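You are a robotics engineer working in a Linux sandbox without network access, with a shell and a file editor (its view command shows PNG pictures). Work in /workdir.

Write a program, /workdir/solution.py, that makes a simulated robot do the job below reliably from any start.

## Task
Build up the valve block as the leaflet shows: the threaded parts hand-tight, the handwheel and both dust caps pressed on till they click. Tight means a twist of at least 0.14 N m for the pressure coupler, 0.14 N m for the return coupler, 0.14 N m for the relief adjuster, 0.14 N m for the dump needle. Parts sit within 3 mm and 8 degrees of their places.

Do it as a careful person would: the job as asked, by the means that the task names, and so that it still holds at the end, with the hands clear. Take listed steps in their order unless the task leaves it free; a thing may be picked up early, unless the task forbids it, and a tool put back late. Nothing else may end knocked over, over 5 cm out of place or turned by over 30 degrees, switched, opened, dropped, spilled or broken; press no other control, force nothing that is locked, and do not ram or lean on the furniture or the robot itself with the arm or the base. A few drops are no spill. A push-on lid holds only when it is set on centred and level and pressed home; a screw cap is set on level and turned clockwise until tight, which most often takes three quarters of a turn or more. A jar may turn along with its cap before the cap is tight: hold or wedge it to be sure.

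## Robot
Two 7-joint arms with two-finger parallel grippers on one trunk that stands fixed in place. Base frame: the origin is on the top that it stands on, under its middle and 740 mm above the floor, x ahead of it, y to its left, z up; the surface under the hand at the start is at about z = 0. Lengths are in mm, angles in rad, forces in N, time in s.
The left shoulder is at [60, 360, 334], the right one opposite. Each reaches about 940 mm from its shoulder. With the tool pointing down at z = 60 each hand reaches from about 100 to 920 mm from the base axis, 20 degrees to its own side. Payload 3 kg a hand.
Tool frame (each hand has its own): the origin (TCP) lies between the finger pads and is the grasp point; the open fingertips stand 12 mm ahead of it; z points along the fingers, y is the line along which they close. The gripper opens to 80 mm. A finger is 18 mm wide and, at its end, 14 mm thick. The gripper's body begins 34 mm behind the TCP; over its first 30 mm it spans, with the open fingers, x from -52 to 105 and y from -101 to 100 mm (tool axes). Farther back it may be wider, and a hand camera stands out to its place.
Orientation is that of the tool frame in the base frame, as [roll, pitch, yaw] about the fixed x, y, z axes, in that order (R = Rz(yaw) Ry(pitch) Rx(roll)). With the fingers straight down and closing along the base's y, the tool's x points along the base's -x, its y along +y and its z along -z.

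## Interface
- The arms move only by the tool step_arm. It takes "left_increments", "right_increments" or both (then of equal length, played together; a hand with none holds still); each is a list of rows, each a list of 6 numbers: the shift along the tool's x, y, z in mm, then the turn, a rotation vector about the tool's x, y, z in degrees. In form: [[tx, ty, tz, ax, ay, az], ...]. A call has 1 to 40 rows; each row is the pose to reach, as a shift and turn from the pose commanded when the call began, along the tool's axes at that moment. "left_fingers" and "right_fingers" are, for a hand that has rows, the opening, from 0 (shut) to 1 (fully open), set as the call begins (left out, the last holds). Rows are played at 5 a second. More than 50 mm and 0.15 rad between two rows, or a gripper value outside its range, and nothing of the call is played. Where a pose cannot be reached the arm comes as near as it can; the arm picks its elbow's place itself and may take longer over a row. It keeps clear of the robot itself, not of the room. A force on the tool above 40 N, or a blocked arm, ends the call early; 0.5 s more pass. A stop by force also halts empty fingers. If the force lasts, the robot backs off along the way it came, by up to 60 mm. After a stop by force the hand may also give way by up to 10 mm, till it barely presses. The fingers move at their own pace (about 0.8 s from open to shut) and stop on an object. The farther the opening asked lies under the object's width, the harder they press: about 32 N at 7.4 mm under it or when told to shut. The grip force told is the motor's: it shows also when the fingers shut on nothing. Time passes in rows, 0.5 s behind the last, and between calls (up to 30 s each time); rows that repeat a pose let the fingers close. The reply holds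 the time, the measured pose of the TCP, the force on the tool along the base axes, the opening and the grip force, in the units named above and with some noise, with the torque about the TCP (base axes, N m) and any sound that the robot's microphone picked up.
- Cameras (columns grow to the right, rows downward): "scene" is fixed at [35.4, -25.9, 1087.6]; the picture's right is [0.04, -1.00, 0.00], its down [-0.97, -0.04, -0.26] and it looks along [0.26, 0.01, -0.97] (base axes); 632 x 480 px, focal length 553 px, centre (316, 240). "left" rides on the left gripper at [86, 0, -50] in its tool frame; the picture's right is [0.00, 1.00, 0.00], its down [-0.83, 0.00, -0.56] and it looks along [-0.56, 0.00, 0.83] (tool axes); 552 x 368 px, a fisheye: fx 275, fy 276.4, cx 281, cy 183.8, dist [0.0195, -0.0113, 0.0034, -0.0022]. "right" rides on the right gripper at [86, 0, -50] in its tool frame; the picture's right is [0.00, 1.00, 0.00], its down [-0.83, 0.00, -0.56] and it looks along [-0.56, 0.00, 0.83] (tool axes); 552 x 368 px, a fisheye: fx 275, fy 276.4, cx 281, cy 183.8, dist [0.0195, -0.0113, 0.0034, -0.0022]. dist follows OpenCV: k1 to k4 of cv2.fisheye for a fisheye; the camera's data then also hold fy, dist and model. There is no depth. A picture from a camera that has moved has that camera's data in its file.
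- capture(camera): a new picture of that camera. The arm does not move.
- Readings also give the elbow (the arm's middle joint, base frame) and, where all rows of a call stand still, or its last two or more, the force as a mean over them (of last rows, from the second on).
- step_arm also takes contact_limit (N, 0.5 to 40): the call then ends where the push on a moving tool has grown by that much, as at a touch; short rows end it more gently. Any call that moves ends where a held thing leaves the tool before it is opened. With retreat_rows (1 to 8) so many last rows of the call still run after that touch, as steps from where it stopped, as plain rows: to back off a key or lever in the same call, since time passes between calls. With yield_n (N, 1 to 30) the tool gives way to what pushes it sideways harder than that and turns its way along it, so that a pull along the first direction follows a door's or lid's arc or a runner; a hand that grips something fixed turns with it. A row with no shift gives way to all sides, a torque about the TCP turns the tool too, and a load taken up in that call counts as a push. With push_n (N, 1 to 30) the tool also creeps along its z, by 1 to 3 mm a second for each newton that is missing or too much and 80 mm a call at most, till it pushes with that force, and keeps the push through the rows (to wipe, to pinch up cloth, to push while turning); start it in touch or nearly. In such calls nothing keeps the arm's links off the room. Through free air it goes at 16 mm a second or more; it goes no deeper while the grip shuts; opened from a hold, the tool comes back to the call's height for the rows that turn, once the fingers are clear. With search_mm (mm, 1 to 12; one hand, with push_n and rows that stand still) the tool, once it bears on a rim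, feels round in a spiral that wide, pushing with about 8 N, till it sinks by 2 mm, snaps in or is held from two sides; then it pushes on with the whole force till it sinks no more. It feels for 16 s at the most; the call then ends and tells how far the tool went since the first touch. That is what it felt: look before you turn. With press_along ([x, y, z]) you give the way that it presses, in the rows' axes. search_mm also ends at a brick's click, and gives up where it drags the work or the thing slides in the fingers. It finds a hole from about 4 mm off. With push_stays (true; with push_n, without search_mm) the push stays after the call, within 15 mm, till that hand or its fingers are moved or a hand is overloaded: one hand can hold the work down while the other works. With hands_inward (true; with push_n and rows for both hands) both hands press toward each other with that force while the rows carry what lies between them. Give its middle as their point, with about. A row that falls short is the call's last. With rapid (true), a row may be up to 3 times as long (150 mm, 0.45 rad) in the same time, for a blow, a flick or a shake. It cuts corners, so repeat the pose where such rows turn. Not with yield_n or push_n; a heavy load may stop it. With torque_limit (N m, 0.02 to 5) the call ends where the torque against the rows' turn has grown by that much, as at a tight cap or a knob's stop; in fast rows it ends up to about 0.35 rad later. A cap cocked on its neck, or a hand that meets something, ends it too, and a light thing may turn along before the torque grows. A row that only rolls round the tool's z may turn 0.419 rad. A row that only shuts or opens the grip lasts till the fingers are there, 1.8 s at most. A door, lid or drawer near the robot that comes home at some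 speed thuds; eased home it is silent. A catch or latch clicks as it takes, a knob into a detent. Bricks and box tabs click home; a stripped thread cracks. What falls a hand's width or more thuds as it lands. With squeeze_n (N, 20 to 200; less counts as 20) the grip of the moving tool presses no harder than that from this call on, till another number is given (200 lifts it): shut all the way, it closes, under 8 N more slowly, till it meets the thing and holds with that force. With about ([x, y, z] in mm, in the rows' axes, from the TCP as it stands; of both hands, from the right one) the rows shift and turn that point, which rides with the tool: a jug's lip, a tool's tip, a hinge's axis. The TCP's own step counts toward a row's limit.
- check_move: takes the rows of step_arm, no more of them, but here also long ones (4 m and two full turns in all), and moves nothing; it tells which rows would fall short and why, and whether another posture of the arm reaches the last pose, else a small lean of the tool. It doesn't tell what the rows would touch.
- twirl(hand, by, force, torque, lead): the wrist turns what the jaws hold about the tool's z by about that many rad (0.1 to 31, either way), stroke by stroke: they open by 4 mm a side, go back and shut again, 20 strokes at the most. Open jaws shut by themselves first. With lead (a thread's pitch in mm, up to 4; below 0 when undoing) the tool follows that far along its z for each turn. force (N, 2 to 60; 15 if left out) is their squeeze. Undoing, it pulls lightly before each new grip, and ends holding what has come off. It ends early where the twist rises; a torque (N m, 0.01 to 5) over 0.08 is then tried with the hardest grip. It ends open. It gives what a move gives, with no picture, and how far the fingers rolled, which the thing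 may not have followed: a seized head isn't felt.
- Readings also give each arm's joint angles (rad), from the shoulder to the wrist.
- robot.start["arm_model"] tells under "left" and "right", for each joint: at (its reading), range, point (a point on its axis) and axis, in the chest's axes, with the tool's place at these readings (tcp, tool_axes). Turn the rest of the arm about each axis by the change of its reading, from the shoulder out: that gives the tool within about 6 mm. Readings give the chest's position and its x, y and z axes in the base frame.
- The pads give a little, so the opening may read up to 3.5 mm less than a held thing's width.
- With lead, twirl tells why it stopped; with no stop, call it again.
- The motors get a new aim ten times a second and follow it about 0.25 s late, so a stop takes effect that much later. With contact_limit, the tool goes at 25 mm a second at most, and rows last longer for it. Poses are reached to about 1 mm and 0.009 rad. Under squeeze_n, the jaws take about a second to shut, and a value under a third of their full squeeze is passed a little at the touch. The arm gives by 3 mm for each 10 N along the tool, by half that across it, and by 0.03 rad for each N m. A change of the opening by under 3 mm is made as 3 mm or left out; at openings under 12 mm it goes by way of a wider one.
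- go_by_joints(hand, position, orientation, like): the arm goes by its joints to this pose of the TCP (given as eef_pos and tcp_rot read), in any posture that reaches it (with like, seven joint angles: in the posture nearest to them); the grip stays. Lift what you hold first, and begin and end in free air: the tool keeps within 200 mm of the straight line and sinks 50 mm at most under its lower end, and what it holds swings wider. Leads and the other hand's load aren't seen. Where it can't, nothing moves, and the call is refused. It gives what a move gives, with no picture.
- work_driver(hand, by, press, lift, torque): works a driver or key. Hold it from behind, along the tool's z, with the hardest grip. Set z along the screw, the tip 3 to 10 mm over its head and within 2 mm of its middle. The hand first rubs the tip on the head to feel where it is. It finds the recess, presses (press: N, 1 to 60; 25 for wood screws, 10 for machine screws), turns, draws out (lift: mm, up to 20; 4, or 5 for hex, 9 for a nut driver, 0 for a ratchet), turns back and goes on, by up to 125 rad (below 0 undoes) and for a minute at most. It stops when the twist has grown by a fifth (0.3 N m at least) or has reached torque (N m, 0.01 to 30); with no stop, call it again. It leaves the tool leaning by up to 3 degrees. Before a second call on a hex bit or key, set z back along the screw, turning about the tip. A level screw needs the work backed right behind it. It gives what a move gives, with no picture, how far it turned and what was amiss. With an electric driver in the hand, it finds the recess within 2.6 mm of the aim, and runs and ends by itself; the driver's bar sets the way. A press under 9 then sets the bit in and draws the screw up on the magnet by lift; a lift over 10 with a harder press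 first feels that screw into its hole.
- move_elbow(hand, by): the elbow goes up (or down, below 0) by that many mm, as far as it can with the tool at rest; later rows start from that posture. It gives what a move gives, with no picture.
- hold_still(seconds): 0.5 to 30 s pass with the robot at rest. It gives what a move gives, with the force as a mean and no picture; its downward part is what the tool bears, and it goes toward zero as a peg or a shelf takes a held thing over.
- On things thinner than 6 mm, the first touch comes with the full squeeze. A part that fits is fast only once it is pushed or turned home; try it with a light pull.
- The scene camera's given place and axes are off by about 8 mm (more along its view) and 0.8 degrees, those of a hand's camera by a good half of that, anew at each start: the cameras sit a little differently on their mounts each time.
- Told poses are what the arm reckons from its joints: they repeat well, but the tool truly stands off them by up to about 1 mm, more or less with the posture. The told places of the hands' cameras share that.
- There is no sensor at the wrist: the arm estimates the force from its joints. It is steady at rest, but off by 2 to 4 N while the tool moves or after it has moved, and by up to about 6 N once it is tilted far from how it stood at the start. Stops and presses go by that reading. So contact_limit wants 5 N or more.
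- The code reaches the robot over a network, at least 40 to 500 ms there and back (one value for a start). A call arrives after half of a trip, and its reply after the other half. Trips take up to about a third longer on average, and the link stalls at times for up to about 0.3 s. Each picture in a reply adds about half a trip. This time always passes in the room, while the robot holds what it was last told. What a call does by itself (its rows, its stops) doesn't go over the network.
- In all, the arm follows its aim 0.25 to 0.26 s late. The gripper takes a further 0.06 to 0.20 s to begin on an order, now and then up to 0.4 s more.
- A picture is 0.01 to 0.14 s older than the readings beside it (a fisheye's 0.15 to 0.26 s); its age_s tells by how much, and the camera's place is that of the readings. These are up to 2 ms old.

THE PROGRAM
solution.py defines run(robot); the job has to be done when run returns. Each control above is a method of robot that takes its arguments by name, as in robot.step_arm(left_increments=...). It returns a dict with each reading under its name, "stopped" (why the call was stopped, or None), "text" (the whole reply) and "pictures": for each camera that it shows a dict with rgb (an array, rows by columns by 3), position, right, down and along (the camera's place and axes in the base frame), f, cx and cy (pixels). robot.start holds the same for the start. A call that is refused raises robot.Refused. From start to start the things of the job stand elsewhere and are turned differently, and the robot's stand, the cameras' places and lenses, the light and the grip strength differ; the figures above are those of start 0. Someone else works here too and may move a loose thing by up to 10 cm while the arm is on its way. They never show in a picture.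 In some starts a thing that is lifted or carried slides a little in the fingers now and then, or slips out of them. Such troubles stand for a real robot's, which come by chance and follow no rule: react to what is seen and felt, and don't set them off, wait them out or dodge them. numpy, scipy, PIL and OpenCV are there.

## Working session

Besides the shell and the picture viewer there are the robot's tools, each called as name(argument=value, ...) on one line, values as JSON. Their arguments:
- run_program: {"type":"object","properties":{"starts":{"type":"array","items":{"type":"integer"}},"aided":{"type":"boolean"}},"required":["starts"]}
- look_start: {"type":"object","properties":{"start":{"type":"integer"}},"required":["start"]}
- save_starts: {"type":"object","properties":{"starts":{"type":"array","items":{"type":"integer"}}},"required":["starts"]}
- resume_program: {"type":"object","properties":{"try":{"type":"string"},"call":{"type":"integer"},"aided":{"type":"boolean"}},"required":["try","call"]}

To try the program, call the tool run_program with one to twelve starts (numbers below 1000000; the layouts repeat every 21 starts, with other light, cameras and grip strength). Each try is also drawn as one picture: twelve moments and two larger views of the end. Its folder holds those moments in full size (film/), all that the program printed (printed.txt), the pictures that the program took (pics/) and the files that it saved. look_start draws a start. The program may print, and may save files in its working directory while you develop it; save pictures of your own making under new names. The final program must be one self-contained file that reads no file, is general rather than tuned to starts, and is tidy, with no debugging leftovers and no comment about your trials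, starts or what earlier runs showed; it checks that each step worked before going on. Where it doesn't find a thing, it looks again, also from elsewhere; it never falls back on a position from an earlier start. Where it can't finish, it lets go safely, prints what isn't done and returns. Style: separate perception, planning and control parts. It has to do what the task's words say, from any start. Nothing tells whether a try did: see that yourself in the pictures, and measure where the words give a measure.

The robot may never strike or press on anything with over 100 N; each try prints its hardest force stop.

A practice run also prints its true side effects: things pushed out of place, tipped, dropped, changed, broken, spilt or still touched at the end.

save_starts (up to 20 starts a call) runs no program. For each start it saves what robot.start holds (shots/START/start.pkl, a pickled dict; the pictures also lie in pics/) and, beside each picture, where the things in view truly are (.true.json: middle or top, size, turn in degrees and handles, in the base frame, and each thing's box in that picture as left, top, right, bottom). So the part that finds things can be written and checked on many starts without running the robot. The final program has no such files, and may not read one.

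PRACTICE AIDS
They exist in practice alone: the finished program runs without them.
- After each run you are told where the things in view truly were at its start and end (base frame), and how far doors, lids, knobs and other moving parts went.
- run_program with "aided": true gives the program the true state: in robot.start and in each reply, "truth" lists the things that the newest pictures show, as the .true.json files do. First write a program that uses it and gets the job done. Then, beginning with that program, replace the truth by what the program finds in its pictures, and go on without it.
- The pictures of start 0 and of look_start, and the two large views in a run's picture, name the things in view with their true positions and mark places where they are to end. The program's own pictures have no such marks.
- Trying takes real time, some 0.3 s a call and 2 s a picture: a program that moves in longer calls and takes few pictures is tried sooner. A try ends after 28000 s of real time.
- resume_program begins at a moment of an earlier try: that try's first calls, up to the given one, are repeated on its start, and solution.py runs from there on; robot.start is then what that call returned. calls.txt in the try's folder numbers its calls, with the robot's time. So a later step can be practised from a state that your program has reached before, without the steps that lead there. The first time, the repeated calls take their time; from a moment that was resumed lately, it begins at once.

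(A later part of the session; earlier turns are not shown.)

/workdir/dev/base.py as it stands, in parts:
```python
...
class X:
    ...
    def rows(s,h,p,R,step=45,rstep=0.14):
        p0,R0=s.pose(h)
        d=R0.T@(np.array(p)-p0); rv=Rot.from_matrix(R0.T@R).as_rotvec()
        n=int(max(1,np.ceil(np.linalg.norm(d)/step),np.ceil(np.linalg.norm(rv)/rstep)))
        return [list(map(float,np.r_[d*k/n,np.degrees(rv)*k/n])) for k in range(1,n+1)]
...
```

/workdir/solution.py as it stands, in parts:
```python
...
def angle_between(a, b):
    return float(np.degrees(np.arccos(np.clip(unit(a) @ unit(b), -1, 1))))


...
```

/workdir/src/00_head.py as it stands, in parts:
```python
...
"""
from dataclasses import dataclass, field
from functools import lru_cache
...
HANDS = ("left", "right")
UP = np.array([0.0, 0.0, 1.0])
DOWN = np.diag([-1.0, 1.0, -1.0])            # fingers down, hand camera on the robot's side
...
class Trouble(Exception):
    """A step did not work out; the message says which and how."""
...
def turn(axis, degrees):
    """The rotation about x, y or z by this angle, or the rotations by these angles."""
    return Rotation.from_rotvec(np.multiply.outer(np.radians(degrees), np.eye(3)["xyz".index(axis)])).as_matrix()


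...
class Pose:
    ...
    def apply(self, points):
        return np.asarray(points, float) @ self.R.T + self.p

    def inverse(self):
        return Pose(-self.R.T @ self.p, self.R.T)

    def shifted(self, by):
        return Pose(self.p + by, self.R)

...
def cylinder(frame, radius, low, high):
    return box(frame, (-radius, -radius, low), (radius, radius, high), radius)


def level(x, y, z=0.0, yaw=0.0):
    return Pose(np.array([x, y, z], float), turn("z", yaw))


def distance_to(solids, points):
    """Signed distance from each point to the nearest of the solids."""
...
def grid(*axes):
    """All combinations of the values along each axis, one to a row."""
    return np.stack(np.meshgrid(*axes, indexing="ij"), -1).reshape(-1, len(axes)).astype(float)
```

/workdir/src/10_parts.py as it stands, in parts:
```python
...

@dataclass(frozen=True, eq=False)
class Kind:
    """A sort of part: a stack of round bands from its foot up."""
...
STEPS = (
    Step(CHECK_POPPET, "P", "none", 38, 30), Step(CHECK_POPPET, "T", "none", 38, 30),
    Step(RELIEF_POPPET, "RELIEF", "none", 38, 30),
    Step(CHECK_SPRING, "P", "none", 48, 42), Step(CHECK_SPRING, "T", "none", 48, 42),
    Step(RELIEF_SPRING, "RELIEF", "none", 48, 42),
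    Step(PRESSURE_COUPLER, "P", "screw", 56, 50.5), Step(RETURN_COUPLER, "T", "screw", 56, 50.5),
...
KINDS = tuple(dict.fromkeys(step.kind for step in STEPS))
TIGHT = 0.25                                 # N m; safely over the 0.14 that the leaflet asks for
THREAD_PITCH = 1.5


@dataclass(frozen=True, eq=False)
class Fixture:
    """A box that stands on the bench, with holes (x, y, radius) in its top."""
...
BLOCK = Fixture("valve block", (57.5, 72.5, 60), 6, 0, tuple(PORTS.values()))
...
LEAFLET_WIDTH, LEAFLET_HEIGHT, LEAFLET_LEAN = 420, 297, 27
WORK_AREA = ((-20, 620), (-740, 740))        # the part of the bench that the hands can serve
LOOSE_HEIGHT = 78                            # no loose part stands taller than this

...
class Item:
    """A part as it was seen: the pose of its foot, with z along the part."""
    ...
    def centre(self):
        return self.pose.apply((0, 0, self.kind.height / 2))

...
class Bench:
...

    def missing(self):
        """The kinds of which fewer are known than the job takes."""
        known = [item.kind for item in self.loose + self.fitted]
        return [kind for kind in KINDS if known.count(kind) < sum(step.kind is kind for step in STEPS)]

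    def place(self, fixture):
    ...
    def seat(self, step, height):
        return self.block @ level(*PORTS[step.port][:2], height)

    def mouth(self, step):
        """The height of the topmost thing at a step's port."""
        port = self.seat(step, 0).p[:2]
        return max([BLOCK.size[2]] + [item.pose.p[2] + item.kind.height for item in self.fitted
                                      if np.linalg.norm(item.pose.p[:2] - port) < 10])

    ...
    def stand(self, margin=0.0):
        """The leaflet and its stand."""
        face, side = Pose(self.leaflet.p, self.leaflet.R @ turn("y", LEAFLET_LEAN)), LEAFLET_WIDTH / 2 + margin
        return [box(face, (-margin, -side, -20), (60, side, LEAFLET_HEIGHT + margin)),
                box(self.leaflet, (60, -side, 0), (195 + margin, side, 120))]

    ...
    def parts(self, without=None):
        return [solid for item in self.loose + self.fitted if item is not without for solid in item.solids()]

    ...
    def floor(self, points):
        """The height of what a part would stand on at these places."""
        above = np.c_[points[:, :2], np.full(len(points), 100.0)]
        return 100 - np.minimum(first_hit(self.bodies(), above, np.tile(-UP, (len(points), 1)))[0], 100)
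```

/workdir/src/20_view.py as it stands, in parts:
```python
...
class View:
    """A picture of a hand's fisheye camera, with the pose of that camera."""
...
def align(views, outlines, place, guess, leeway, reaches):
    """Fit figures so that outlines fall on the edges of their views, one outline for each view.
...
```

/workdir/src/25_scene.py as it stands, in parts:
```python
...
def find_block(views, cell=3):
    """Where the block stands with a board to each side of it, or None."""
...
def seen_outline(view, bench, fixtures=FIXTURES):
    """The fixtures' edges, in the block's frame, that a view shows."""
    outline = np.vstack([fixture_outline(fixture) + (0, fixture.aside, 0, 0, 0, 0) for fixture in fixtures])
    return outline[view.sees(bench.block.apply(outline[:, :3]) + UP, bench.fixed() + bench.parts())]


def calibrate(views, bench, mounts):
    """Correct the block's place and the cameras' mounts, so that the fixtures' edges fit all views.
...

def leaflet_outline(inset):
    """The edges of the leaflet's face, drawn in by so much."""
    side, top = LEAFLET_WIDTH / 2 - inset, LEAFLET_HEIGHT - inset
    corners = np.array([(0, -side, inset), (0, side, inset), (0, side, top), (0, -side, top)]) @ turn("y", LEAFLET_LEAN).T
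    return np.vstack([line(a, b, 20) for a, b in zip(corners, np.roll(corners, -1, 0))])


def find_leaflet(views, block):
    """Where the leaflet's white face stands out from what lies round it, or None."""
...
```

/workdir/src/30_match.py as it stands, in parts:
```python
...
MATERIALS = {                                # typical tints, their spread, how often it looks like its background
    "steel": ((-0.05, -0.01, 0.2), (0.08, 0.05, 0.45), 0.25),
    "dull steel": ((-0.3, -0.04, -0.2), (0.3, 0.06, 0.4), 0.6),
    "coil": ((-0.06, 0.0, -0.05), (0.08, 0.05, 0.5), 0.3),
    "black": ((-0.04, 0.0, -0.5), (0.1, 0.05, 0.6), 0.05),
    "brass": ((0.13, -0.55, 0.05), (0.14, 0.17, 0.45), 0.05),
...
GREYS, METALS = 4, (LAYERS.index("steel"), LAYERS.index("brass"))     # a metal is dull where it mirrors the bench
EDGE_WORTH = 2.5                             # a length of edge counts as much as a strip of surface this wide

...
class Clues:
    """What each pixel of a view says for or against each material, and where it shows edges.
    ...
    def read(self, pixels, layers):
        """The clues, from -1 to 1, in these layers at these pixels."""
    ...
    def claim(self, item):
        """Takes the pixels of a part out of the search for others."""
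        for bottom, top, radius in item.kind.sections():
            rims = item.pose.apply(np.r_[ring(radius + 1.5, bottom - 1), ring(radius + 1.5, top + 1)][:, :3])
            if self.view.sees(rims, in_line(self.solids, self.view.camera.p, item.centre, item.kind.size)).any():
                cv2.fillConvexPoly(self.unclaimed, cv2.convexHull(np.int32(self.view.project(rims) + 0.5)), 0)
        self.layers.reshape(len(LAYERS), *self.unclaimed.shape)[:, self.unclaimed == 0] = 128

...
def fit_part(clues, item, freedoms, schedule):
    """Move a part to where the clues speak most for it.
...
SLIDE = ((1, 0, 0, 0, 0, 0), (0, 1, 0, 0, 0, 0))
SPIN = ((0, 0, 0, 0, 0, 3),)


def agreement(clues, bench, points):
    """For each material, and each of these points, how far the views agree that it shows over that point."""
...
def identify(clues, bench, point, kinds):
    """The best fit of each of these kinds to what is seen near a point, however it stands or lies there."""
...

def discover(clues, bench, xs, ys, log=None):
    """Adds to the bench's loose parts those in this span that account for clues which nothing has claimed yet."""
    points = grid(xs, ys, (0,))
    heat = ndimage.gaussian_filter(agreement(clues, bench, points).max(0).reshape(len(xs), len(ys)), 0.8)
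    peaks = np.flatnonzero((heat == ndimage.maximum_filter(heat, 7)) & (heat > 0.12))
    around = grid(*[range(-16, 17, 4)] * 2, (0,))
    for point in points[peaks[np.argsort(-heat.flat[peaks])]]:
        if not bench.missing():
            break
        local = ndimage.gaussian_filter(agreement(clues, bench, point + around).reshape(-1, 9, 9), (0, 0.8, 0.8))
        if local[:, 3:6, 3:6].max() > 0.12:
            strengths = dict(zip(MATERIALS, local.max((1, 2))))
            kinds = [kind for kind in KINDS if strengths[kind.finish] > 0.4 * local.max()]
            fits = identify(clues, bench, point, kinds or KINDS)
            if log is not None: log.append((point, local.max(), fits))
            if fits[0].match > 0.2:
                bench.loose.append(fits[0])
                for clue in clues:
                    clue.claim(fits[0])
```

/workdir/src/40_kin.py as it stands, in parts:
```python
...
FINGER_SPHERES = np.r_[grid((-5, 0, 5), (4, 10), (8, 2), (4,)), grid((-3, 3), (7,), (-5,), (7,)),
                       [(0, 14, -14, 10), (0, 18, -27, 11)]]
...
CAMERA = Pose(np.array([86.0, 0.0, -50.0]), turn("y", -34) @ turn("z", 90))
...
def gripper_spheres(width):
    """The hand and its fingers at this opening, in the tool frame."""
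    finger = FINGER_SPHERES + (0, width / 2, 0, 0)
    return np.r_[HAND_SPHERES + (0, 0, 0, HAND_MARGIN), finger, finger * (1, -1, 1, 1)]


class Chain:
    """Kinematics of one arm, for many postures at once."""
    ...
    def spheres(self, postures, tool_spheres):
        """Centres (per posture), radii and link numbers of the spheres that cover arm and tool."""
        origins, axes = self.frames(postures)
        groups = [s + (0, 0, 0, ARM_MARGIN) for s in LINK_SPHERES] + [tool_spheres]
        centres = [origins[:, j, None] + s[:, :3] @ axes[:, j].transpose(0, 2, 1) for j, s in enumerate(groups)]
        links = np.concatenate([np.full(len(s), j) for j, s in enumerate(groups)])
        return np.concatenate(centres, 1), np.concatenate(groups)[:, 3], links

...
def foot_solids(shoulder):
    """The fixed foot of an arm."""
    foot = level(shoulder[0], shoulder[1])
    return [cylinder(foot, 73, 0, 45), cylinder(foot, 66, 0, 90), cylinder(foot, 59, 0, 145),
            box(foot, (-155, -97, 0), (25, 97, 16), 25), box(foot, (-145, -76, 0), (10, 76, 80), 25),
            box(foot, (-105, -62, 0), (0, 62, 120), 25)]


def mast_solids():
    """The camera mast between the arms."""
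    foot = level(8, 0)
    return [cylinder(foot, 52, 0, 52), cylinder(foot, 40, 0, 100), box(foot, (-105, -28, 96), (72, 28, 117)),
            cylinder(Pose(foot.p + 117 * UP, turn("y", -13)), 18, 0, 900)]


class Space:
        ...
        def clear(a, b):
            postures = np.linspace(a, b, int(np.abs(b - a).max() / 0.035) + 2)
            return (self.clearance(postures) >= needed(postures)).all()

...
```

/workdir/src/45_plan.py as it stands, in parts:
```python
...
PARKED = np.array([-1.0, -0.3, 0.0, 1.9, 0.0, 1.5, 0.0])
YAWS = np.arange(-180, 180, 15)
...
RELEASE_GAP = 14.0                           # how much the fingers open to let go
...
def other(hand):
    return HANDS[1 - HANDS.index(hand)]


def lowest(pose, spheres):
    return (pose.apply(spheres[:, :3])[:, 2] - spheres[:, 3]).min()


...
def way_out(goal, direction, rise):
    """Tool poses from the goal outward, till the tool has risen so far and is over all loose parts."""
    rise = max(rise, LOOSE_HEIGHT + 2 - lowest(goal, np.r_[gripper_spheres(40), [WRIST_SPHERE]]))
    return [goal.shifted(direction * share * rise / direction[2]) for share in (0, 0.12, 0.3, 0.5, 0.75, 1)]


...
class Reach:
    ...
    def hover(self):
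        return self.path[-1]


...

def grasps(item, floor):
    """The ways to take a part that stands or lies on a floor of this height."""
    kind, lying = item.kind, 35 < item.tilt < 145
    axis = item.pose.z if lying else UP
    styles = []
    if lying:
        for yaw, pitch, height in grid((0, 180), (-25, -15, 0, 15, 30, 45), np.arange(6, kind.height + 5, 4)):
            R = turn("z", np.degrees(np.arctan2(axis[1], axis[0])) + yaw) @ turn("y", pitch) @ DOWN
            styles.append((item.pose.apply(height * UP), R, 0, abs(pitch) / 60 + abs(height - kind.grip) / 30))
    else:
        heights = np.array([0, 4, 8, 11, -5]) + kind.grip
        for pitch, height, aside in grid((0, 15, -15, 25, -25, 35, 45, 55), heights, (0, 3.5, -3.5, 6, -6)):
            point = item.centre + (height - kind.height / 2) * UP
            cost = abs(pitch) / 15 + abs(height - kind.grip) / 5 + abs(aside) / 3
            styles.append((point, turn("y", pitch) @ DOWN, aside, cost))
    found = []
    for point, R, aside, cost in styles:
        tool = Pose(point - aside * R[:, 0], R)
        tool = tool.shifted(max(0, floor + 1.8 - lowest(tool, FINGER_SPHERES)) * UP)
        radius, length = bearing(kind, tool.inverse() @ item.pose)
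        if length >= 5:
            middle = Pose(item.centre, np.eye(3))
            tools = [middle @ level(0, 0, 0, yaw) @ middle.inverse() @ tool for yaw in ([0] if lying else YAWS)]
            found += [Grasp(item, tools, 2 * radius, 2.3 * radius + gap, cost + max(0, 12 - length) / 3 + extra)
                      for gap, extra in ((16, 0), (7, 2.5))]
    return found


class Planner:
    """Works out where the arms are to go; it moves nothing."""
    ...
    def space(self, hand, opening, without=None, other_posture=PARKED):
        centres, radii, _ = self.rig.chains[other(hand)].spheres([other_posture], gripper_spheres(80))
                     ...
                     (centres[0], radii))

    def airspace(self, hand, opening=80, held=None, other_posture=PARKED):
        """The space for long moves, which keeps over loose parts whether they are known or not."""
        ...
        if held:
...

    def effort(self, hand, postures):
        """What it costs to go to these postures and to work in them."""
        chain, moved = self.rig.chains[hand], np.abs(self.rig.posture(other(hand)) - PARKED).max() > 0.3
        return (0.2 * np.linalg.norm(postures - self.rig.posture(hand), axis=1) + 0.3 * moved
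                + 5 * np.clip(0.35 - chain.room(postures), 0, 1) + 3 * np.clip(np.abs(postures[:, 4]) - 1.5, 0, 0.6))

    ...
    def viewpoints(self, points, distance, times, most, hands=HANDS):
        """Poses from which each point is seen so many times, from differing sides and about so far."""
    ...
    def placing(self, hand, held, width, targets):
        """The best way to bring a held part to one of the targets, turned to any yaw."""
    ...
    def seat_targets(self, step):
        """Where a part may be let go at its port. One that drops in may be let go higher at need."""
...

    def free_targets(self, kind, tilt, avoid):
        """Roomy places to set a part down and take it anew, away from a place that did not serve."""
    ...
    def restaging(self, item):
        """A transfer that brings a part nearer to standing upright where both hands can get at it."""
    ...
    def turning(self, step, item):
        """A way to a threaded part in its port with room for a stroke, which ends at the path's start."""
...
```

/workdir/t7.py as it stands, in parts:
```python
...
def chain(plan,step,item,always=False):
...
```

```bash
cd /workdir; python - <<'EOF'
s=open('/workdir/src/30_match.py').read()
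a=s.index('def discover(')
s=s[:a]+'''def claim(clues, item):
    for clue in clues:
        clue.claim(item)


def refit(clues, item):
    """A part that rests on something, fitted anew near its known pose."""
    return fit_part(clues, item, SLIDE + SPIN * item.lies, ((1.5, 2), (0.6, 1), (0.3, 1)))


def review(clues, bench):
    """Claims the clues of all known parts, and forgets the loose ones that are plainly gone."""
    for item in bench.fitted:
        claim(clues, item)
    for item in sorted(bench.loose, key=lambda item: -item.kind.size):
        fit = refit(clues, item)
        if fit.match < 0 and -fit.support > item.kind.radius * item.kind.height / 8:
            bench.loose.remove(item)
        else:
            claim(clues, item)


def discover(clues, bench, low, high):
    """Adds to the loose parts those between these corners that account for clues which nothing has claimed."""
    xs, ys = np.arange(low[0], high[0], 4), np.arange(low[1], high[1], 4)
    points, around = grid(xs, ys, (0,)), grid(*[range(-16, 17, 4)] * 2, (0,))
    heat = ndimage.gaussian_filter(agreement(clues, bench, points).max(0).reshape(len(xs), len(ys)), 0.8)
    peaks = np.flatnonzero((heat == ndimage.maximum_filter(heat, 7)) & (heat > 0.12))
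    doubtful = []
    for point in points[peaks[np.argsort(-heat.flat[peaks])]]:
        if not bench.missing():
            break
        local = ndimage.gaussian_filter(agreement(clues, bench, point + around).reshape(-1, 9, 9), (0, 0.8, 0.8))
        strengths = dict(zip(MATERIALS, local.max((1, 2))))
        kinds = [kind for kind in bench.unfitted() if strengths[kind.finish] > 0.4 * local.max()]
        if kinds and local[:, 3:6, 3:6].max() > 0.12:
            item = identify(clues, bench, point, kinds)[0]
            if item.match > CLEAR_MATCH:
                bench.loose.append(item)
                claim(clues, item)
            elif item.match > FAINT_MATCH:
                doubtful.append(item)
    for item in sorted(doubtful, key=lambda item: -item.match):
        if item.kind in bench.missing() and refit(clues, item).match > FAINT_MATCH:
            bench.loose.append(item)
            claim(clues, item)
'''
s=s.replace('''EDGE_WORTH = 2.5 ''','''CLEAR_MATCH, FAINT_MATCH = 0.22, 0.13
EDGE_WORTH = 2.5 ''')
open('/workdir/src/30_match.py','w').write(s)
s=open('/workdir/src/10_parts.py').read()
s=s.replace('''    def missing(self):
        """The kinds of which fewer are known than the job takes."""
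        known = [item.kind for item in self.loose + self.fitted]
        return [kind for kind in KINDS if known.count(kind) < sum(step.kind is kind for step in STEPS)]
''','''    def unfitted(self):
        return lacking(self.fitted)

    def missing(self):
        return lacking(self.fitted + self.loose)
''')
s=s.replace('''@dataclass
class Bench:''','''def lacking(items):
    """The kinds of which the job takes more than there are among these parts."""
    return [kind for kind in KINDS if sum(item.kind is kind for item in items) < sum(step.kind is kind for step in STEPS)]


@dataclass
class Bench:''')
s=s.replace('''WORK_AREA = ((-20, 620), (-740, 740))        # the part of the bench that the hands can serve
''','''WORK_AREA = ((-290, -600, 0), (330, 600, 0))  # corners, from the block, of what the hands can serve of the bench
''')
open('/workdir/src/10_parts.py','w').write(s)
s=open('/workdir/src/00_head.py').read()
s=s.replace('from dataclasses import','from contextlib import contextmanager\nfrom dataclasses import')
open('/workdir/src/00_head.py','w').write(s)
s=open('/workdir/src/45_plan.py').read()
s=s.replace('kind, lying = item.kind, 35 < item.tilt < 145','kind, lying = item.kind, item.lies')
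s=s.replace('''        return (0.2 * np.linalg.norm(postures - self.rig.posture(hand), axis=1) + 0.3 * moved
''','''        shunned = sum(np.abs(postures - posture).max(1) < 0.4 for posture in self.rig.refused[hand])
        return (0.2 * np.linalg.norm(postures - self.rig.posture(hand), axis=1) + 0.3 * moved + 4 * shunned
''')
s=s.replace('''    def effort(self''','''    def crowding(self, hand, postures):
        """How far the wrist comes within a hand's breadth of the other arm's column, where moves get refused."""
        centres, radii, links = self.rig.chains[hand].spheres(postures, gripper_spheres(0))
        gaps = np.linalg.norm(centres[:, links >= 4, :2] - self.rig.chains[other(hand)].shoulder[:2], axis=-1) - radii[links >= 4]
        return np.maximum(170 - gaps.min(1), 0)

    def effort(self''').replace("+ 4 * shunned\n","+ 4 * shunned\n                + self.crowding(hand, postures) / 40\n")
open('/workdir/src/45_plan.py','w').write(s)
EOF
cat > src/50_rig.py <<'EOF'


# ======================================================================================
# Control: the robot's moves and readings
# ======================================================================================

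class Slipped(Trouble):
    """The part that was held has left the fingers."""


class Refusal(Trouble):
    """The robot would not do as it was told, and has not moved."""


class Rig:
    """The robot's controls, in terms of poses in the base frame."""

    def __init__(self, robot):
        self.robot, self.reply, self.sounds = robot, robot.start, ""
        self.chains = {hand: Chain(hand, robot.start) for hand in HANDS}
        self.mounts = {hand: CAMERA for hand in HANDS}
        self.refused = {hand: [] for hand in HANDS}
        self.mast = mast_solids()
        self.feet = [solid for hand in HANDS for solid in foot_solids(self.chains[hand].shoulder)]

    def outline(self):
        """The parts of the robot that never move out of a camera's way."""
        return self.mast + self.feet + [cylinder(level(*chain.shoulder[:2]), 65, 140, 400) for chain in self.chains.values()]

    def pose(self, hand):
        return Pose(np.array(self.reply[f"{hand}_eef_pos"], float),
                    Rotation.from_euler("xyz", self.reply[f"{hand}_tcp_rot"]).as_matrix())

    def posture(self, hand):
        return np.array(self.reply[f"{hand}_joint angles"], float)

    def width(self, hand):
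        return self.reply[f"{hand}_width"]

    def order(self, control, **arguments):
        """Give one order. Returns why it was stopped, or an empty text."""
        try:
            self.reply = getattr(self.robot, control)(**arguments)
        except self.robot.Refused as refusal:
            raise Refusal(f"the robot refused: {refusal}") from None
        self.sounds += str(self.reply.get("heard", ""))
        stop = self.reply["stopped"] or ""
        if "left the tool" in stop:
            raise Slipped("the part slipped out of the fingers")
        return stop

    def travel(self, hand, space, posture):
        """Go to a posture by the joints, round whatever is in the way."""
        trouble = Trouble("found no clear way for the arm")
        for margin, stride in ((15, 1.6), (15, 0.6), (25, 0.6), (6, 0.6)):
            route = space.route(self.posture(hand), posture, margin)
            try:
                for waypoint in route or ():
                    self._stride(hand, waypoint, stride)
                if route:
                    return
            except Refusal as refusal:
                trouble = refusal
        self.refused[hand].append(posture)
        raise trouble

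    def _stride(self, hand, goal, stride):
        postures = np.linspace(self.posture(hand), goal, int(np.abs(goal - self.posture(hand)).max() / stride) + 2)
        for before, posture in zip(postures, postures[1:]):
            stop = self._by_joints(hand, posture)
            if stop:
                self.refused[hand].append(goal)
                self._by_joints(hand, before)
                raise Trouble(stop)

    def _by_joints(self, hand, posture):
        tool = self.chains[hand].tool(posture)
        return self.order("go_by_joints", hand=hand, position=tool.p.tolist(), like=posture.tolist(),
                          orientation=Rotation.from_matrix(tool.R).as_euler("xyz").tolist())

    def glide(self, hand, goal, pace=15.0, opening=None, **options):
        """Move the tool straight to a pose, by `pace` mm a row. Returns why it stopped short, if it did."""
        move = self.pose(hand).inverse() @ goal
        whole = np.r_[move.p, Rotation.from_matrix(move.R).as_rotvec(degrees=True)]
        count = 1 + int(max(np.linalg.norm(whole[:3]) / pace, np.linalg.norm(whole[3:5]) / 6, abs(whole[5]) / 8))
        return self._rows(hand, np.outer(np.linspace(0, 1, min(count, 40) + 1)[1:], whole), opening, **options)

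    def fingers(self, hand, opening):
        """Open or shut the fingers, with the tool at rest."""
        self._rows(hand, np.zeros((1, 6)), opening)

    def _rows(self, hand, rows, opening, **options):
        if opening is not None:
            options[f"{hand}_fingers"] = float(np.clip(opening / 80, 0, 1))
        return self.order("step_arm", **{f"{hand}_increments": rows.tolist()}, **options)

    def view(self, hand):
        self.order("hold_still", seconds=0.5)
        picture = self.robot.capture(camera=hand)["pictures"][hand]
        return View(hand, picture, self.pose(hand), self.mounts[hand], self.width(hand))


class Arms:
    """Brings a hand to its work and back; the other arm is parked meanwhile."""

    def __init__(self, rig, plan):
        self.rig, self.plan = rig, plan

    def rise(self, height):
        for hand in HANDS:
            tool = self.rig.pose(hand)
            if tool.p[2] < height:
                self.rig.glide(hand, tool.shifted((height - tool.p[2]) * UP), 25)

    def park(self, hand):
        if np.abs(self.rig.posture(hand) - PARKED).max() > 0.3:
            self.rig.travel(hand, self.plan.airspace(hand, 80, None, self.rig.posture(other(hand))), PARKED)

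    def go(self, reach, held=None):
        self.park(other(reach.hand))
        self.rig.travel(reach.hand, self.plan.airspace(reach.hand, self.rig.width(reach.hand), held), reach.posture)

    @contextmanager
    def at(self, reach, held=None):
        """The hand hovers over its work, and comes back there however the work ends."""
        self.go(reach, held)
        try:
            yield
        finally:
            self.rig.glide(reach.hand, reach.hover, 10)
EOF
cat > src/60_look.py <<'EOF'


# ======================================================================================
# Control: looking round
# ======================================================================================

class Lookout:
    """Takes the cameras to where they are needed, and keeps what is known of the bench up to date."""

    def __init__(self, arms):
        self.arms, self.rig, self.plan, self.bench = arms, arms.rig, arms.plan, arms.plan.bench
        self.trail = []                      # where parts were last seen or held before they went missing

    def watch(self, points, distance, times, most, hands=HANDS):
        """Views of these points; from farther off where the arms cannot get so near."""
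        views = []
        for factor in (1, 1.4, 1.9):
            for reach in self.plan.viewpoints(points, factor * distance, times, most, hands):
                try:
                    self.arms.go(reach)
                except Trouble:
                    continue
                if self.rig.width(reach.hand) < 75:
                    self.rig.fingers(reach.hand, 80)
                views.append(self.rig.view(reach.hand))
            if len(views) >= 2:
                break
        return views

    def clues(self, views):
        return [Clues(view, self.bench, self.rig.outline()) for view in views]

    def find_fixtures(self):
        """Finds the block and the leaflet, and calibrates the cameras on the block and the boards."""
        bench, views = self.bench, []
        for _ in range(3):
            bench.leaflet = None
            views += self.watch(grid(range(150, 701, 50), range(-500, 501, 50), (40,)), 520, 2, 4)
            bench.block = find_block(views)
            if bench.block:
                calibrate(views, bench, self.rig.mounts)
                bench.leaflet = find_leaflet(views, bench.block)
            if bench.leaflet:
                holes = np.array([hole.pose.p + 2 * UP for hole in bench.holes()])
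                close = [view for hand in HANDS for view in self.watch(holes, 180, 3, 7, [hand])]
                if calibrate(views + close, bench, self.rig.mounts) > 0.7:
                    bench.leaflet = find_leaflet(views + close, bench.block) or bench.leaflet
                    return close
        raise Trouble("cannot find the valve block and its leaflet")

    def places(self, low, high, spacing):
        """Points just over the bench, between these corners, where a part could be."""
        first, last = self.bench.block.p + WORK_AREA
        low, high = np.maximum(low, first), np.minimum(high, last)
        points = grid(*(np.arange(a + (b - a) % spacing / 2, b, spacing) for a, b in zip(low[:2], high[:2])), (0,))
        points[:, 2] = self.bench.floor(points) + 12
        return points[distance_to(self.rig.outline() + self.bench.stand(), points) > 10]

    def survey(self, views=()):
        """Finds all loose parts afresh."""
        low, high = self.bench.block.p + WORK_AREA
        clues = self.clues([*views, *self.watch(self.places(low, high, 40), 270, 2, 20)])
        self.bench.loose.clear()
        review(clues, self.bench)
        discover(clues, self.bench, low, high)

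    def search(self, kind):
        """Looks for a missing part: round where it was last, then everywhere."""
        for spot, radius in [(spot, 120) for spot in self.trail[:-3:-1]] + [(spot, 240) for spot in self.trail[-1:]]:
            clues = self.clues(self.watch(self.places(spot - radius, spot + radius, 30), 230, 3, radius // 24))
            review(clues, self.bench)
            discover(clues, self.bench, spot - radius, spot + radius)
            if any(item.kind is kind for item in self.bench.loose):
                return
        self.survey()

    def inspect(self, item):
        """Looks at a loose part from close by. Returns it as it is seen there, or None, and the clues."""
        points = self.places(item.centre - 45, item.centre + 45, 30)
        top = item.centre + (1 + (item.kind.radius if item.lies else item.kind.height / 2)) * UP
        clues = self.clues(self.watch(np.r_[points, [top] * 5], 160, 2, 2))
        self.bench.loose.remove(item)
        review(clues, self.bench)
        unclaimed = deepcopy(clues)
        discover(clues, self.bench, item.centre - 30, item.centre + 30)
        there = [seen for seen in self.bench.loose if seen.kind is item.kind and np.linalg.norm(seen.centre - item.centre) < 25]
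        return (there[-1] if there else None), unclaimed

    def locate(self, kind):
        """A loose part of this kind, just seen from close by, and the clues that show it."""
        for _ in range(6):
            known = [item for item in self.bench.loose if item.kind is kind]
            if not known:
                self.search(kind)
                continue
            best = max(known, key=lambda item: item.match)
            item, clues = self.inspect(best)
            if item:
                return item, clues
            self.trail.append(best.centre)
        raise Trouble(f"cannot find the {kind.name}")

    def glance(self, hand, without=None):
        """The clues of one view from where the hand is, less those of the other known parts."""
        clue, = self.clues([self.rig.view(hand)])
        for item in self.bench.loose + self.bench.fitted:
            if item is not without:
                clue.claim(item)
        return clue

    def seated(self, step, height):
        """The step's part as it is seen at its port, about this high."""
        item = Item(step.kind, self.bench.seat(step, height))
        top = item.pose.apply((0, 0, step.kind.height + 1))
        clues = self.clues(self.watch(top + grid((-15, 15), (-15, 15), (0,)), 150, 2, 2))
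        for known in self.bench.fitted:
            if np.linalg.norm(known.centre[:2] - top[:2]) > 10:
                claim(clues, known)
        return fit_part(clues, item, SLIDE + LIFT, ((1.5, 3), (0.6, 1), (0.3, 1)))
EOF
cat > src/70_work.py <<'EOF'


# ======================================================================================
# Control: handling the parts
# ======================================================================================

@dataclass
class Load:
    """A part between a hand's fingers, with its pose in the tool frame."""
    hand: str
    part: Item
    width: float


class Fitter:
    """Picks parts up, sets them in or down, screws them tight and presses them home."""

    def __init__(self, lookout):
        self.lookout, self.arms, self.rig = lookout, lookout.arms, lookout.rig
        self.plan, self.bench = lookout.plan, lookout.bench
        self.load = None

    def pick(self, item, clues, transfer):
        grasp, reach, rig = transfer.grasp, transfer.pick, self.rig
        hand, way = reach.hand, reach.hover.p - reach.goal.p
        with self.arms.at(reach):
            top = item.centre[2] + (item.kind.radius if item.lies else item.kind.height / 2)
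            above = way * min(1, (top + 10 - lowest(reach.goal, FINGER_SPHERES)) / way[2])
            rig.glide(hand, reach.goal.shifted(above), opening=grasp.opening)
            clue = self.lookout.glance(hand, item)
            seen = refit([clue], item)
            if seen.match < 0 or (seen.match > CLEAR_MATCH and np.linalg.norm(seen.centre - item.centre) > 3.5):
                self.bench.loose.remove(item)
                self.lookout.trail.append(item.centre)
                raise Trouble(f"the {item.kind.name} is no longer where it was")
            goal = refit(clues + [clue], item).pose @ item.pose.inverse() @ reach.goal
            rig.glide(hand, goal.shifted(above))
            if rig.glide(hand, goal, 5, contact_limit=8):
                raise Trouble(f"the hand met something on its way down to the {item.kind.name}")
            miss = rig.pose(hand).inverse() @ goal
            rig.fingers(hand, 0)
            if not -3.5 < rig.width(hand) - grasp.width < 0.16 * grasp.width + 1:
                rig.fingers(hand, grasp.opening)
                raise Trouble(f"the fingers did not close on the {item.kind.name} as they should")
            self.bench.loose.remove(item)
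            self.lookout.trail.append(item.centre)
            self.load = Load(hand, Item(item.kind, miss @ reach.goal.inverse() @ grasp.part.pose), rig.width(hand))

    def _placing(self, targets):
        reach = self.plan.placing(self.load.hand, self.load.part, self.load.width, targets)
        if reach is None:
            raise Trouble(f"found no way to set the {self.load.part.kind.name} in place")
        return reach

    def _check_load(self):
        """Sees how the part sits in the fingers now. Returns the view."""
        load = self.load
        clue, tool = self.lookout.glance(load.hand), self.rig.pose(load.hand)
        if abs(self.rig.width(load.hand) - load.width) > 4:
            raise Slipped("the part has left its place between the fingers")
        seen = fit_held(clue, Item(load.part.kind, tool @ load.part.pose), tool)
        load.part = Item(seen.kind, tool.inverse() @ seen.pose)
        return clue.view

    def _release(self):
        load, self.load = self.load, None
        self.rig.fingers(load.hand, load.width + RELEASE_GAP)
        return Item(load.part.kind, self.rig.pose(load.hand) @ load.part.pose)

    def set_down(self, targets):
        reach = self._placing(targets)
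        with self.arms.at(reach, self.load.part):
            self.rig.glide(reach.hand, reach.goal.shifted(15 * UP))
            self.rig.glide(reach.hand, reach.goal.shifted(-1.0 * UP), 1.5, contact_limit=6)
            self.bench.loose.append(self._release())

    def insert(self, step):
        """Sets the held part in or on its port, and lets go."""
        reach, rig, load = self._placing(self.plan.seat_targets(step)), self.rig, self.load
        hand, foot = reach.hand, reach.goal @ load.part.pose
        above = (self.bench.mouth(step) + 8 - foot.p[2]) * UP
        with self.arms.at(reach, load.part):
            rig.glide(hand, reach.goal.shifted(above), 10)
            for aside in PROBES:
                drift = block_drift(self._check_load(), self.bench)
                goal = aligned(reach.goal, load.part, foot.p + drift + reach.goal.R[:, 0] * aside * (1, 1, 0))
                rig.glide(hand, goal.shifted(above))
                rig.glide(hand, goal, 1.5, contact_limit=7)
                short = rig.pose(hand).p[2] - goal.p[2]
                if short < 2.2:
                    self._release()
                    return
                rig.glide(hand, goal.shifted(above), 5)
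            raise Trouble(f"the {step} does not go in")

    def screw(self, step, item):
        """Turns a threaded part clockwise, stroke by stroke, till it is tight."""
        reach, stroke, opening = self.plan.turning(step, item)
        hand, rig, turned = reach.hand, self.rig, 0.0
        start, free_turns = Pose(reach.goal.p, reach.hover.R), (step.entry - step.home) / THREAD_PITCH
        with self.arms.at(reach):
            while turned < 2 * np.pi * (free_turns + 3):
                left = max(0.0, free_turns - turned / (2 * np.pi)) * THREAD_PITCH
                rig.glide(hand, start.shifted(left * UP), 8, opening)
                stop = rig.order("twirl", hand=hand, by=np.radians(stroke), force=25, torque=TIGHT, lead=THREAD_PITCH)
                turned += np.radians(stroke)
                if "rose to the torque" in stop:
                    return
        raise Trouble(f"the {step} does not get tight")

    def press(self, step, item):
        """Presses a part home with the shut fingers, till it clicks."""
        reach = self.plan.pressing(step, item)
        with self.arms.at(reach):
            self.rig.glide(reach.hand, reach.goal.shifted(6 * UP), opening=0)
            self.rig.glide(reach.hand, reach.goal.shifted(-14 * UP), 0.5, contact_limit=PRESS_FORCE)
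        if "snap" not in self.rig.sounds:
            raise Trouble(f"the {step} did not click")
EOF
cat > src/80_job.py <<'EOF'


# ======================================================================================
# The job
# ======================================================================================

class Job:
    """The leaflet's steps in their order, each checked and tried anew where it went wrong."""

    def __init__(self, robot):
        self.rig, self.bench = Rig(robot), Bench()
        self.plan = Planner(self.rig, self.bench)
        self.arms = Arms(self.rig, self.plan)
        self.lookout = Lookout(self.arms)
        self.fitter = Fitter(self.lookout)
        self.done = []

    def build(self):
        self.arms.rise(350)
        self.lookout.survey(self.lookout.find_fixtures())
        for step in STEPS:
            self.persist(self.bring, step)
            if step.fastening != "none":
                self.persist(self.fasten, step)
            self.done.append(step)

    def persist(self, action, step):
        for _ in range(ATTEMPTS):
            try:
                return action(step)
            except Trouble as trouble:
                print(f"{step}: {trouble}")
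                self.empty_hand(isinstance(trouble, Slipped))
        raise Trouble(f"gave up on the {step}")

    def empty_hand(self, slipped):
        """Sets down what is still held."""
        load = self.fitter.load
        if load and not slipped:
            held = Item(load.part.kind, self.rig.pose(load.hand) @ load.part.pose)
            try:
                self.fitter.set_down(self.plan.free_targets(held.kind, held.lies * (90 + held.kind.lean), held.centre))
            except Slipped:
                pass
        if self.fitter.load:
            self.lookout.trail.append(self.rig.pose(load.hand).p)
            self.fitter.load = None
            self.rig.fingers(load.hand, 80)

    def bring(self, step):
        """Fetches the step's part and sets it at its port, by way of another place if it lies awkwardly."""
        for _ in range(4):
            item, clues = self.lookout.locate(step.kind)
            direct = self.plan.transfer(item, self.plan.seat_targets(step))
            transfer = direct or self.plan.restaging(item)
            if not transfer:
                raise Trouble(f"found no way to take the {item.kind.name}")
            self.fitter.pick(item, clues, transfer)
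            if direct:
                self.rig.sounds = ""
                self.fitter.insert(step)
                height = step.home if step.fastening == "none" else step.entry
                self.bench.fitted.append(Item(step.kind, self.bench.seat(step, height)))
                self.lookout.seated(step, height)
                return
            self.fitter.set_down(transfer.targets)
        raise Trouble(f"cannot get a fitting grip on the {step.kind.name}")

    def fasten(self, step):
        item = self.bench.fitted[-1]
        (self.fitter.screw if step.fastening == "screw" else self.fitter.press)(step, item)
        item.pose = self.bench.seat(step, step.home)
        self.lookout.seated(step, step.home)

    def finish(self):
        for hand in HANDS:
            self.arms.park(hand)


def run(robot):
    job = Job(robot)
    try:
        job.build()
    except Trouble as trouble:
        print(f"Stopped: {trouble}.")
    job.finish()
    left = [str(step) for step in STEPS if step not in job.done]
    print("Not done: " + ", ".join(left) + "." if left else "The valve block is built up.")
EOF
python - <<'EOF'
s=open('/workdir/src/30_match.py').read()
s=s.replace('''SPIN = ((0, 0, 0, 0, 0, 3),)
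''','''LIFT = ((0, 0, 1, 0, 0, 0),)
SPIN = ((0, 0, 0, 0, 0, 3),)
''')
s=s.replace('''def review(clues''','''def fit_held(clue, item, tool):
    """A part between the fingers, which may have slid down or swung there."""
    swing = np.r_[np.cross(np.radians(1.5) * tool.R[:, 1], item.centre - tool.p), 1.5 * tool.R[:, 1]]
    return fit_part([clue], item, LIFT + (swing,), ((1.5, 4), (0.6, 1), (0.3, 1)))


def review(clues''')
open('/workdir/src/30_match.py','w').write(s)
s=open('/workdir/src/25_scene.py').read()
s=s.replace('''def leaflet_outline(''','''def block_drift(view, bench):
    """How far from its known place this view shows the block: the arm's own error in this posture."""
    outline = seen_outline(view, bench, [BLOCK])
    return align([view], lambda poses: [outline], lambda drift: [view.camera.inverse() @ bench.block.shifted(drift)],
                 np.zeros(3), (0.3, 0.3, 0.2), (4, 2, 1.5))[0]


def leaflet_outline(''')
open('/workdir/src/25_scene.py','w').write(s)
s=open('/workdir/src/00_head.py').read()
s=s.replace('from dataclasses import','from copy import deepcopy\nfrom dataclasses import')
open('/workdir/src/00_head.py','w').write(s)
s=open('/workdir/src/10_parts.py').read()
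s=s.replace('THREAD_PITCH = 1.5\n','THREAD_PITCH = 1.5\nPRESS_FORCE = 30\nATTEMPTS = 6\nPROBES = (0, 1.2, -1.2, 2.4, -2.4)\n')
open('/workdir/src/10_parts.py','w').write(s)
s=open('/workdir/src/45_plan.py').read()
s=s.replace('''def grasps(item''','''def aligned(tool, held, foot):
    """The tool pose near this one at which a held part stands upright with its foot at this point."""
    R = Rotation.from_rotvec(np.cross(tool.R @ held.pose.z, UP)).as_matrix() @ tool.R
    return Pose(foot - R @ held.pose.p, R)


def grasps(item''')
s=s.rstrip()+'''

    def pressing(self, step, item):
        """A way for the shut fingertips onto the top of a part that is to be pressed home."""
        tool = self.bench.seat(step, step.home + step.kind.height + 12)
        paths = [way_out(tool @ Pose(0 * UP, turn("z", yaw) @ DOWN), UP, 45) for yaw in YAWS]
        options = [self.reach(hand, self.space(hand, 0, item), paths) for hand in HANDS]
        if not any(options):
            raise Trouble(f"no room to press the {step}")
        return min(filter(None, options), key=lambda reach: reach.cost)
'''
open('/workdir/src/45_plan.py','w').write(s)
EOF
cat runs/015_start21/pics/$(ls runs/015_start21/pics | grep json | sed -n 5p); ls runs/015_start21/pics | head -8; head -c 900 runs/015_start21/calls.txt; grep -h "twirl" runs/0{05,06,07,08,09,10,11,12}*/printed.txt | head -5 | cut -c1-400
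```

```text
{"position": [732.9, 245.0, 552.0], "right": [0.3886, -0.9214, -0.0037], "down": [-0.8817, -0.373, 0.2888], "along": [-0.2675, -0.109, -0.9574], "f": 275.0, "cx": 281.0, "cy": 183.8, "fy": 276.4, "dist": [0.0195, -0.0113, 0.0034, -0.0022], "model": "fisheye", "age_s": 0.243}000_left.json
000_left.png
000_right.json
000_right.png
000_scene.json
000_scene.png
009_left.json
009_left.png
1 0.9 s step_arm
2 2.2 s step_arm
3 5.7 s go_by_joints
4 8.2 s go_by_joints
5 11.7 s go_by_joints
6 12.9 s hold_still
7 13.1 s capture
8 16.0 s go_by_joints
9 17.2 s hold_still
10 17.5 s capture
11 20.9 s go_by_joints
12 23.5 s go_by_joints
13 26.6 s go_by_joints
14 27.9 s hold_still
15 28.1 s capture
16 30.9 s go_by_joints
17 33.5 s go_by_joints
18 34.8 s hold_still
19 35.0 s capture
20 37.4 s go_by_joints
21 39.7 s go_by_joints
22 42.8 s go_by_joints
23 45.3 s go_by_joints
24 46.5 s hold_still
25 46.8 s capture
26 49.6 s go_by_joints
27 50.8 s hold_still
28 51.1 s capture
29 54.6 s go_by_joints
30 55.8 s hold_still
31 56.1 s capture
32 59.0 s go_by_joints
33 60.3 s hold_still
34 60.5 s capture
35 62.8 s go_by_joints
36 64.0 s hold_still
37 64.2 s capture
38 66.8 s go_by_joints
39 68.0 s hold_still
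40 68.3 s capture
41 71.0 s go_by_joints
42 73.8 s go_by_joints
43 75.1 s hold_still
44 7 223.8 twirl right [317.8 -44.2  87.1] off [-0.2 -0.2  0.1] F [1.8, 0.3, -0.3] M [-0.27, 0.33, -0.12] w 0.0 21.4 {'stopped': 'the jaws are shut, and hold nothing', 'left_mean force': [0.22, -0.29, 1.71], 'right_mean force': [1.92, 0.31, -0.39], 'fingers rolled': 0.0, 'strokes': 0}
 227.1 twirl right [317.8 -44.2  87.1] off [0. 0. 0.] F [1.9, 0.4, -0.4] M [-0.28, 0.33, -0.13] w 0.0 22.3 {'stopped': 'the jaws are shut, and hold nothing', 'left_mean force': [0.22, -0.27, 1.72], 'right_mean force': [1.93, 0.32, -0.39], 'fingers rolled': 0.0, 'strokes': 0}
 230.3 twirl right [317.8 -44.2  87.1] off [0. 0. 0.] F [1.9, 0.2, -0.4] M [-0.25, 0.33, -0.13] w 0.0 22.1 {'stopped': 'the jaws are shut, and hold nothing', 'left_mean force': [0.21, -0.22, 1.71], 'right_mean force': [1.93, 0.32, -0.41], 'fingers rolled': 0.0, 'strokes': 0}
 307.4 twirl right [ 317.4 -116.1  101.2] off [-0.9  0.  -2.9] F [0.6, 0.0, 0.4] M [-0.02, 0.13, 0.16] w 36.3 0.0 {'left_mean force': [-0.09, -0.37, 1.65], 'right_mean force': [0.52, 0.06, 0.33], 'fingers rolled': 12.008, 'strokes': 5}
 359.8 twirl right [ 317.6 -116.2   97.7] off [ 0.2 -0.1 -3.5] F [0.0, -0.4, -0.5] M [0.02, 0.12, 0.09] w 37.4 0.1 {'left_mean force': [-0.07, -0.25, 1.65], 'right_mean force': [-0.03, -0.3, -0.49], 'fingers rolled': 12.008, 'strokes': 6}
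```

```bash
cd /workdir; cat > dev/w1.py <<'EOF'


# ---- dev logging wrapper ----
import pickle,time,traceback,resource,builtins
np.set_printoptions(precision=1,suppress=True,linewidth=200)
BYNAME={k.name:k for k in KINDS}
LOGF=open('log.txt','w'); META=[]; G={'calls':0,'tag':'','truth':[]}
def log(*a): builtins.print('%7.1f #%d'%(G['rig'].reply['clock'],G['calls']),*a,file=LOGF,flush=True)
def print(*a): builtins.print('%.0f #%d'%(G['rig'].reply['clock'],G['calls']),*a); log('PRINT',*a)
def near_truth(item):
    T=[t for t in G['truth'] or [] if t['name']==item.kind.name]
    return min(T,key=lambda t:np.linalg.norm(item.centre-t['centre'])) if T else None
def desc(i,R=np.eye(3)):
    if i is None: return 'None'
    t=near_truth(i); s=f"{i.kind.name} c{i.centre} tilt{i.tilt:.1f} m{i.match:.2f} s{i.support:.0f}"
    return s+(f" ERR{(i.centre-t['centre'])@R} ttilt{t.get('tilt')}" if t else '')
def wrap(cls,name,after=None,before=None):
    f=getattr(cls,name)
    def g(self,*a,**k):
        old=G['tag']; G['tag']=old+'/'+name; b=before(self,*a,**k) if before else None
        try: r=f(self,*a,**k)
        finally: G['tag']=old
        if after: after(self,r,b,*a,**k)
        return r
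    setattr(cls,name,g)
_order=Rig.order
def order(self,control,**k):
    G['rig']=self; G['calls']+=1; h=k.get('hand') or ('left' if 'left_increments' in k else 'right')
    try: s=_order(self,control,**k)
    except Trouble as e:
        G['calls']-=isinstance(e,Refusal); log('  !!',control,h,e,self.pose(h).p,self.posture(h).round(2).tolist(),np.round(k.get('like',0),2).tolist()); raise
    r=self.reply
    if control!='hold_still' and (control!='go_by_joints' or s or r.get('heard')):
        T=self.pose(h); log('   ',control,h,T.p,'yaw%.0f'%np.degrees(np.arctan2(T.R[1,0],T.R[0,0])),'w',self.width(h),'F',r[h+'_contact_force'],'M',r[h+'_moment'],{x:r[x] for x in r if x in('heard','fingers rolled','strokes')} or '',s,'OUT OF REACH' if 'out of reach' in r['text'] else '')
    return s
Rig.order=order
def view(self,hand):
    self.order("hold_still",seconds=0.5); r=self.robot.capture(camera=hand); G['calls']+=1; G['truth']=r.get('truth')
    v=View(hand,r['pictures'][hand],self.pose(hand),self.mounts[hand],self.width(hand)); B=G['job'].bench; ld=G['job'].fitter.load
    P=lambda p:p and (p.p,p.R); I=lambda i:(i.kind.name,P(i.pose))
    META.append(dict(call=G['calls'],hand=hand,tag=G['tag'],tool=P(v.tool),mount=P(self.mounts[hand]),width=self.width(hand),truth=G['truth'],block=P(B.block),leaflet=P(B.leaflet),loose=[I(i) for i in B.loose],fitted=[I(i) for i in B.fitted],load=ld and I(ld.part),step=G.get('step')))
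    return v
Rig.view=view
wrap(Lookout,'find_fixtures',lambda s,r,b:log('block',s.bench.block.p,'leaflet',s.bench.leaflet.p))
wrap(Lookout,'survey',lambda s,r,b,*a:log('survey missing',[k.name for k in s.bench.missing()],[(i.kind.name,i.centre.round().tolist(),round(i.tilt),round(float(i.match),2)) for i in s.bench.loose]))
wrap(Lookout,'search',lambda s,r,b,k:log('searched',k.name,[desc(i) for i in s.bench.loose if i.kind is k]))
wrap(Lookout,'inspect',lambda s,r,b,i:log('inspect',desc(r[0])))
wrap(Lookout,'seated',lambda s,r,b,st,h:log('seated',st,h,'foot',s.bench.seat(st,0).inverse().apply(r.pose.p),desc(r)))
def _pick(s,item,clues,t): log('pick',t.pick.hand,'pitch %.0f'%angle_between(t.pick.goal.z,-UP),'w%.1f o%.1f cost %.1f %.1f'%(t.grasp.width,t.grasp.opening,t.grasp.cost,t.pick.cost),'cpu %.0f'%time.process_time())
wrap(Fitter,'pick',None,_pick)
def _load(s,r,b):
    T=s.rig.pose(s.load.hand); now=Item(s.load.part.kind,T@s.load.part.pose); was=Item(b.kind,T@b.pose)
    log('held moved',(now.centre-was.centre)@T.R,'%.1f deg'%angle_between(now.pose.z,was.pose.z),'| now',desc(now,T.R),'| was',desc(was,T.R).split(' s0')[-1],'drift',block_drift(r,s.bench))
wrap(Fitter,'_check_load',_load,lambda s:s.load.part)
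for n in ('insert','set_down','screw','press'): wrap(Fitter,n,None,lambda s,*a,n=n:log(n))
def _step(s,st): G['step']=STEPS.index(st); log('=====',st)
wrap(Job,'bring',None,_step); wrap(Job,'fasten',None,_step)
_init=Job.__init__
def init(self,robot): _init(self,robot); G['job']=self; G['rig']=self.rig
Job.__init__=init
_run=run
def run(robot):
    try: _run(robot)
    finally:
        pickle.dump(META,open('meta.pkl','wb')); print('cpu %.0f mem %d'%(time.process_time(),resource.getrusage(0).ru_maxrss/1000))
EOF
cat src/*.py dev/w1.py > solution.py; python -c "
import ast;ast.parse(open('/workdir/solution.py').read())"
```

```text
(no output)
```

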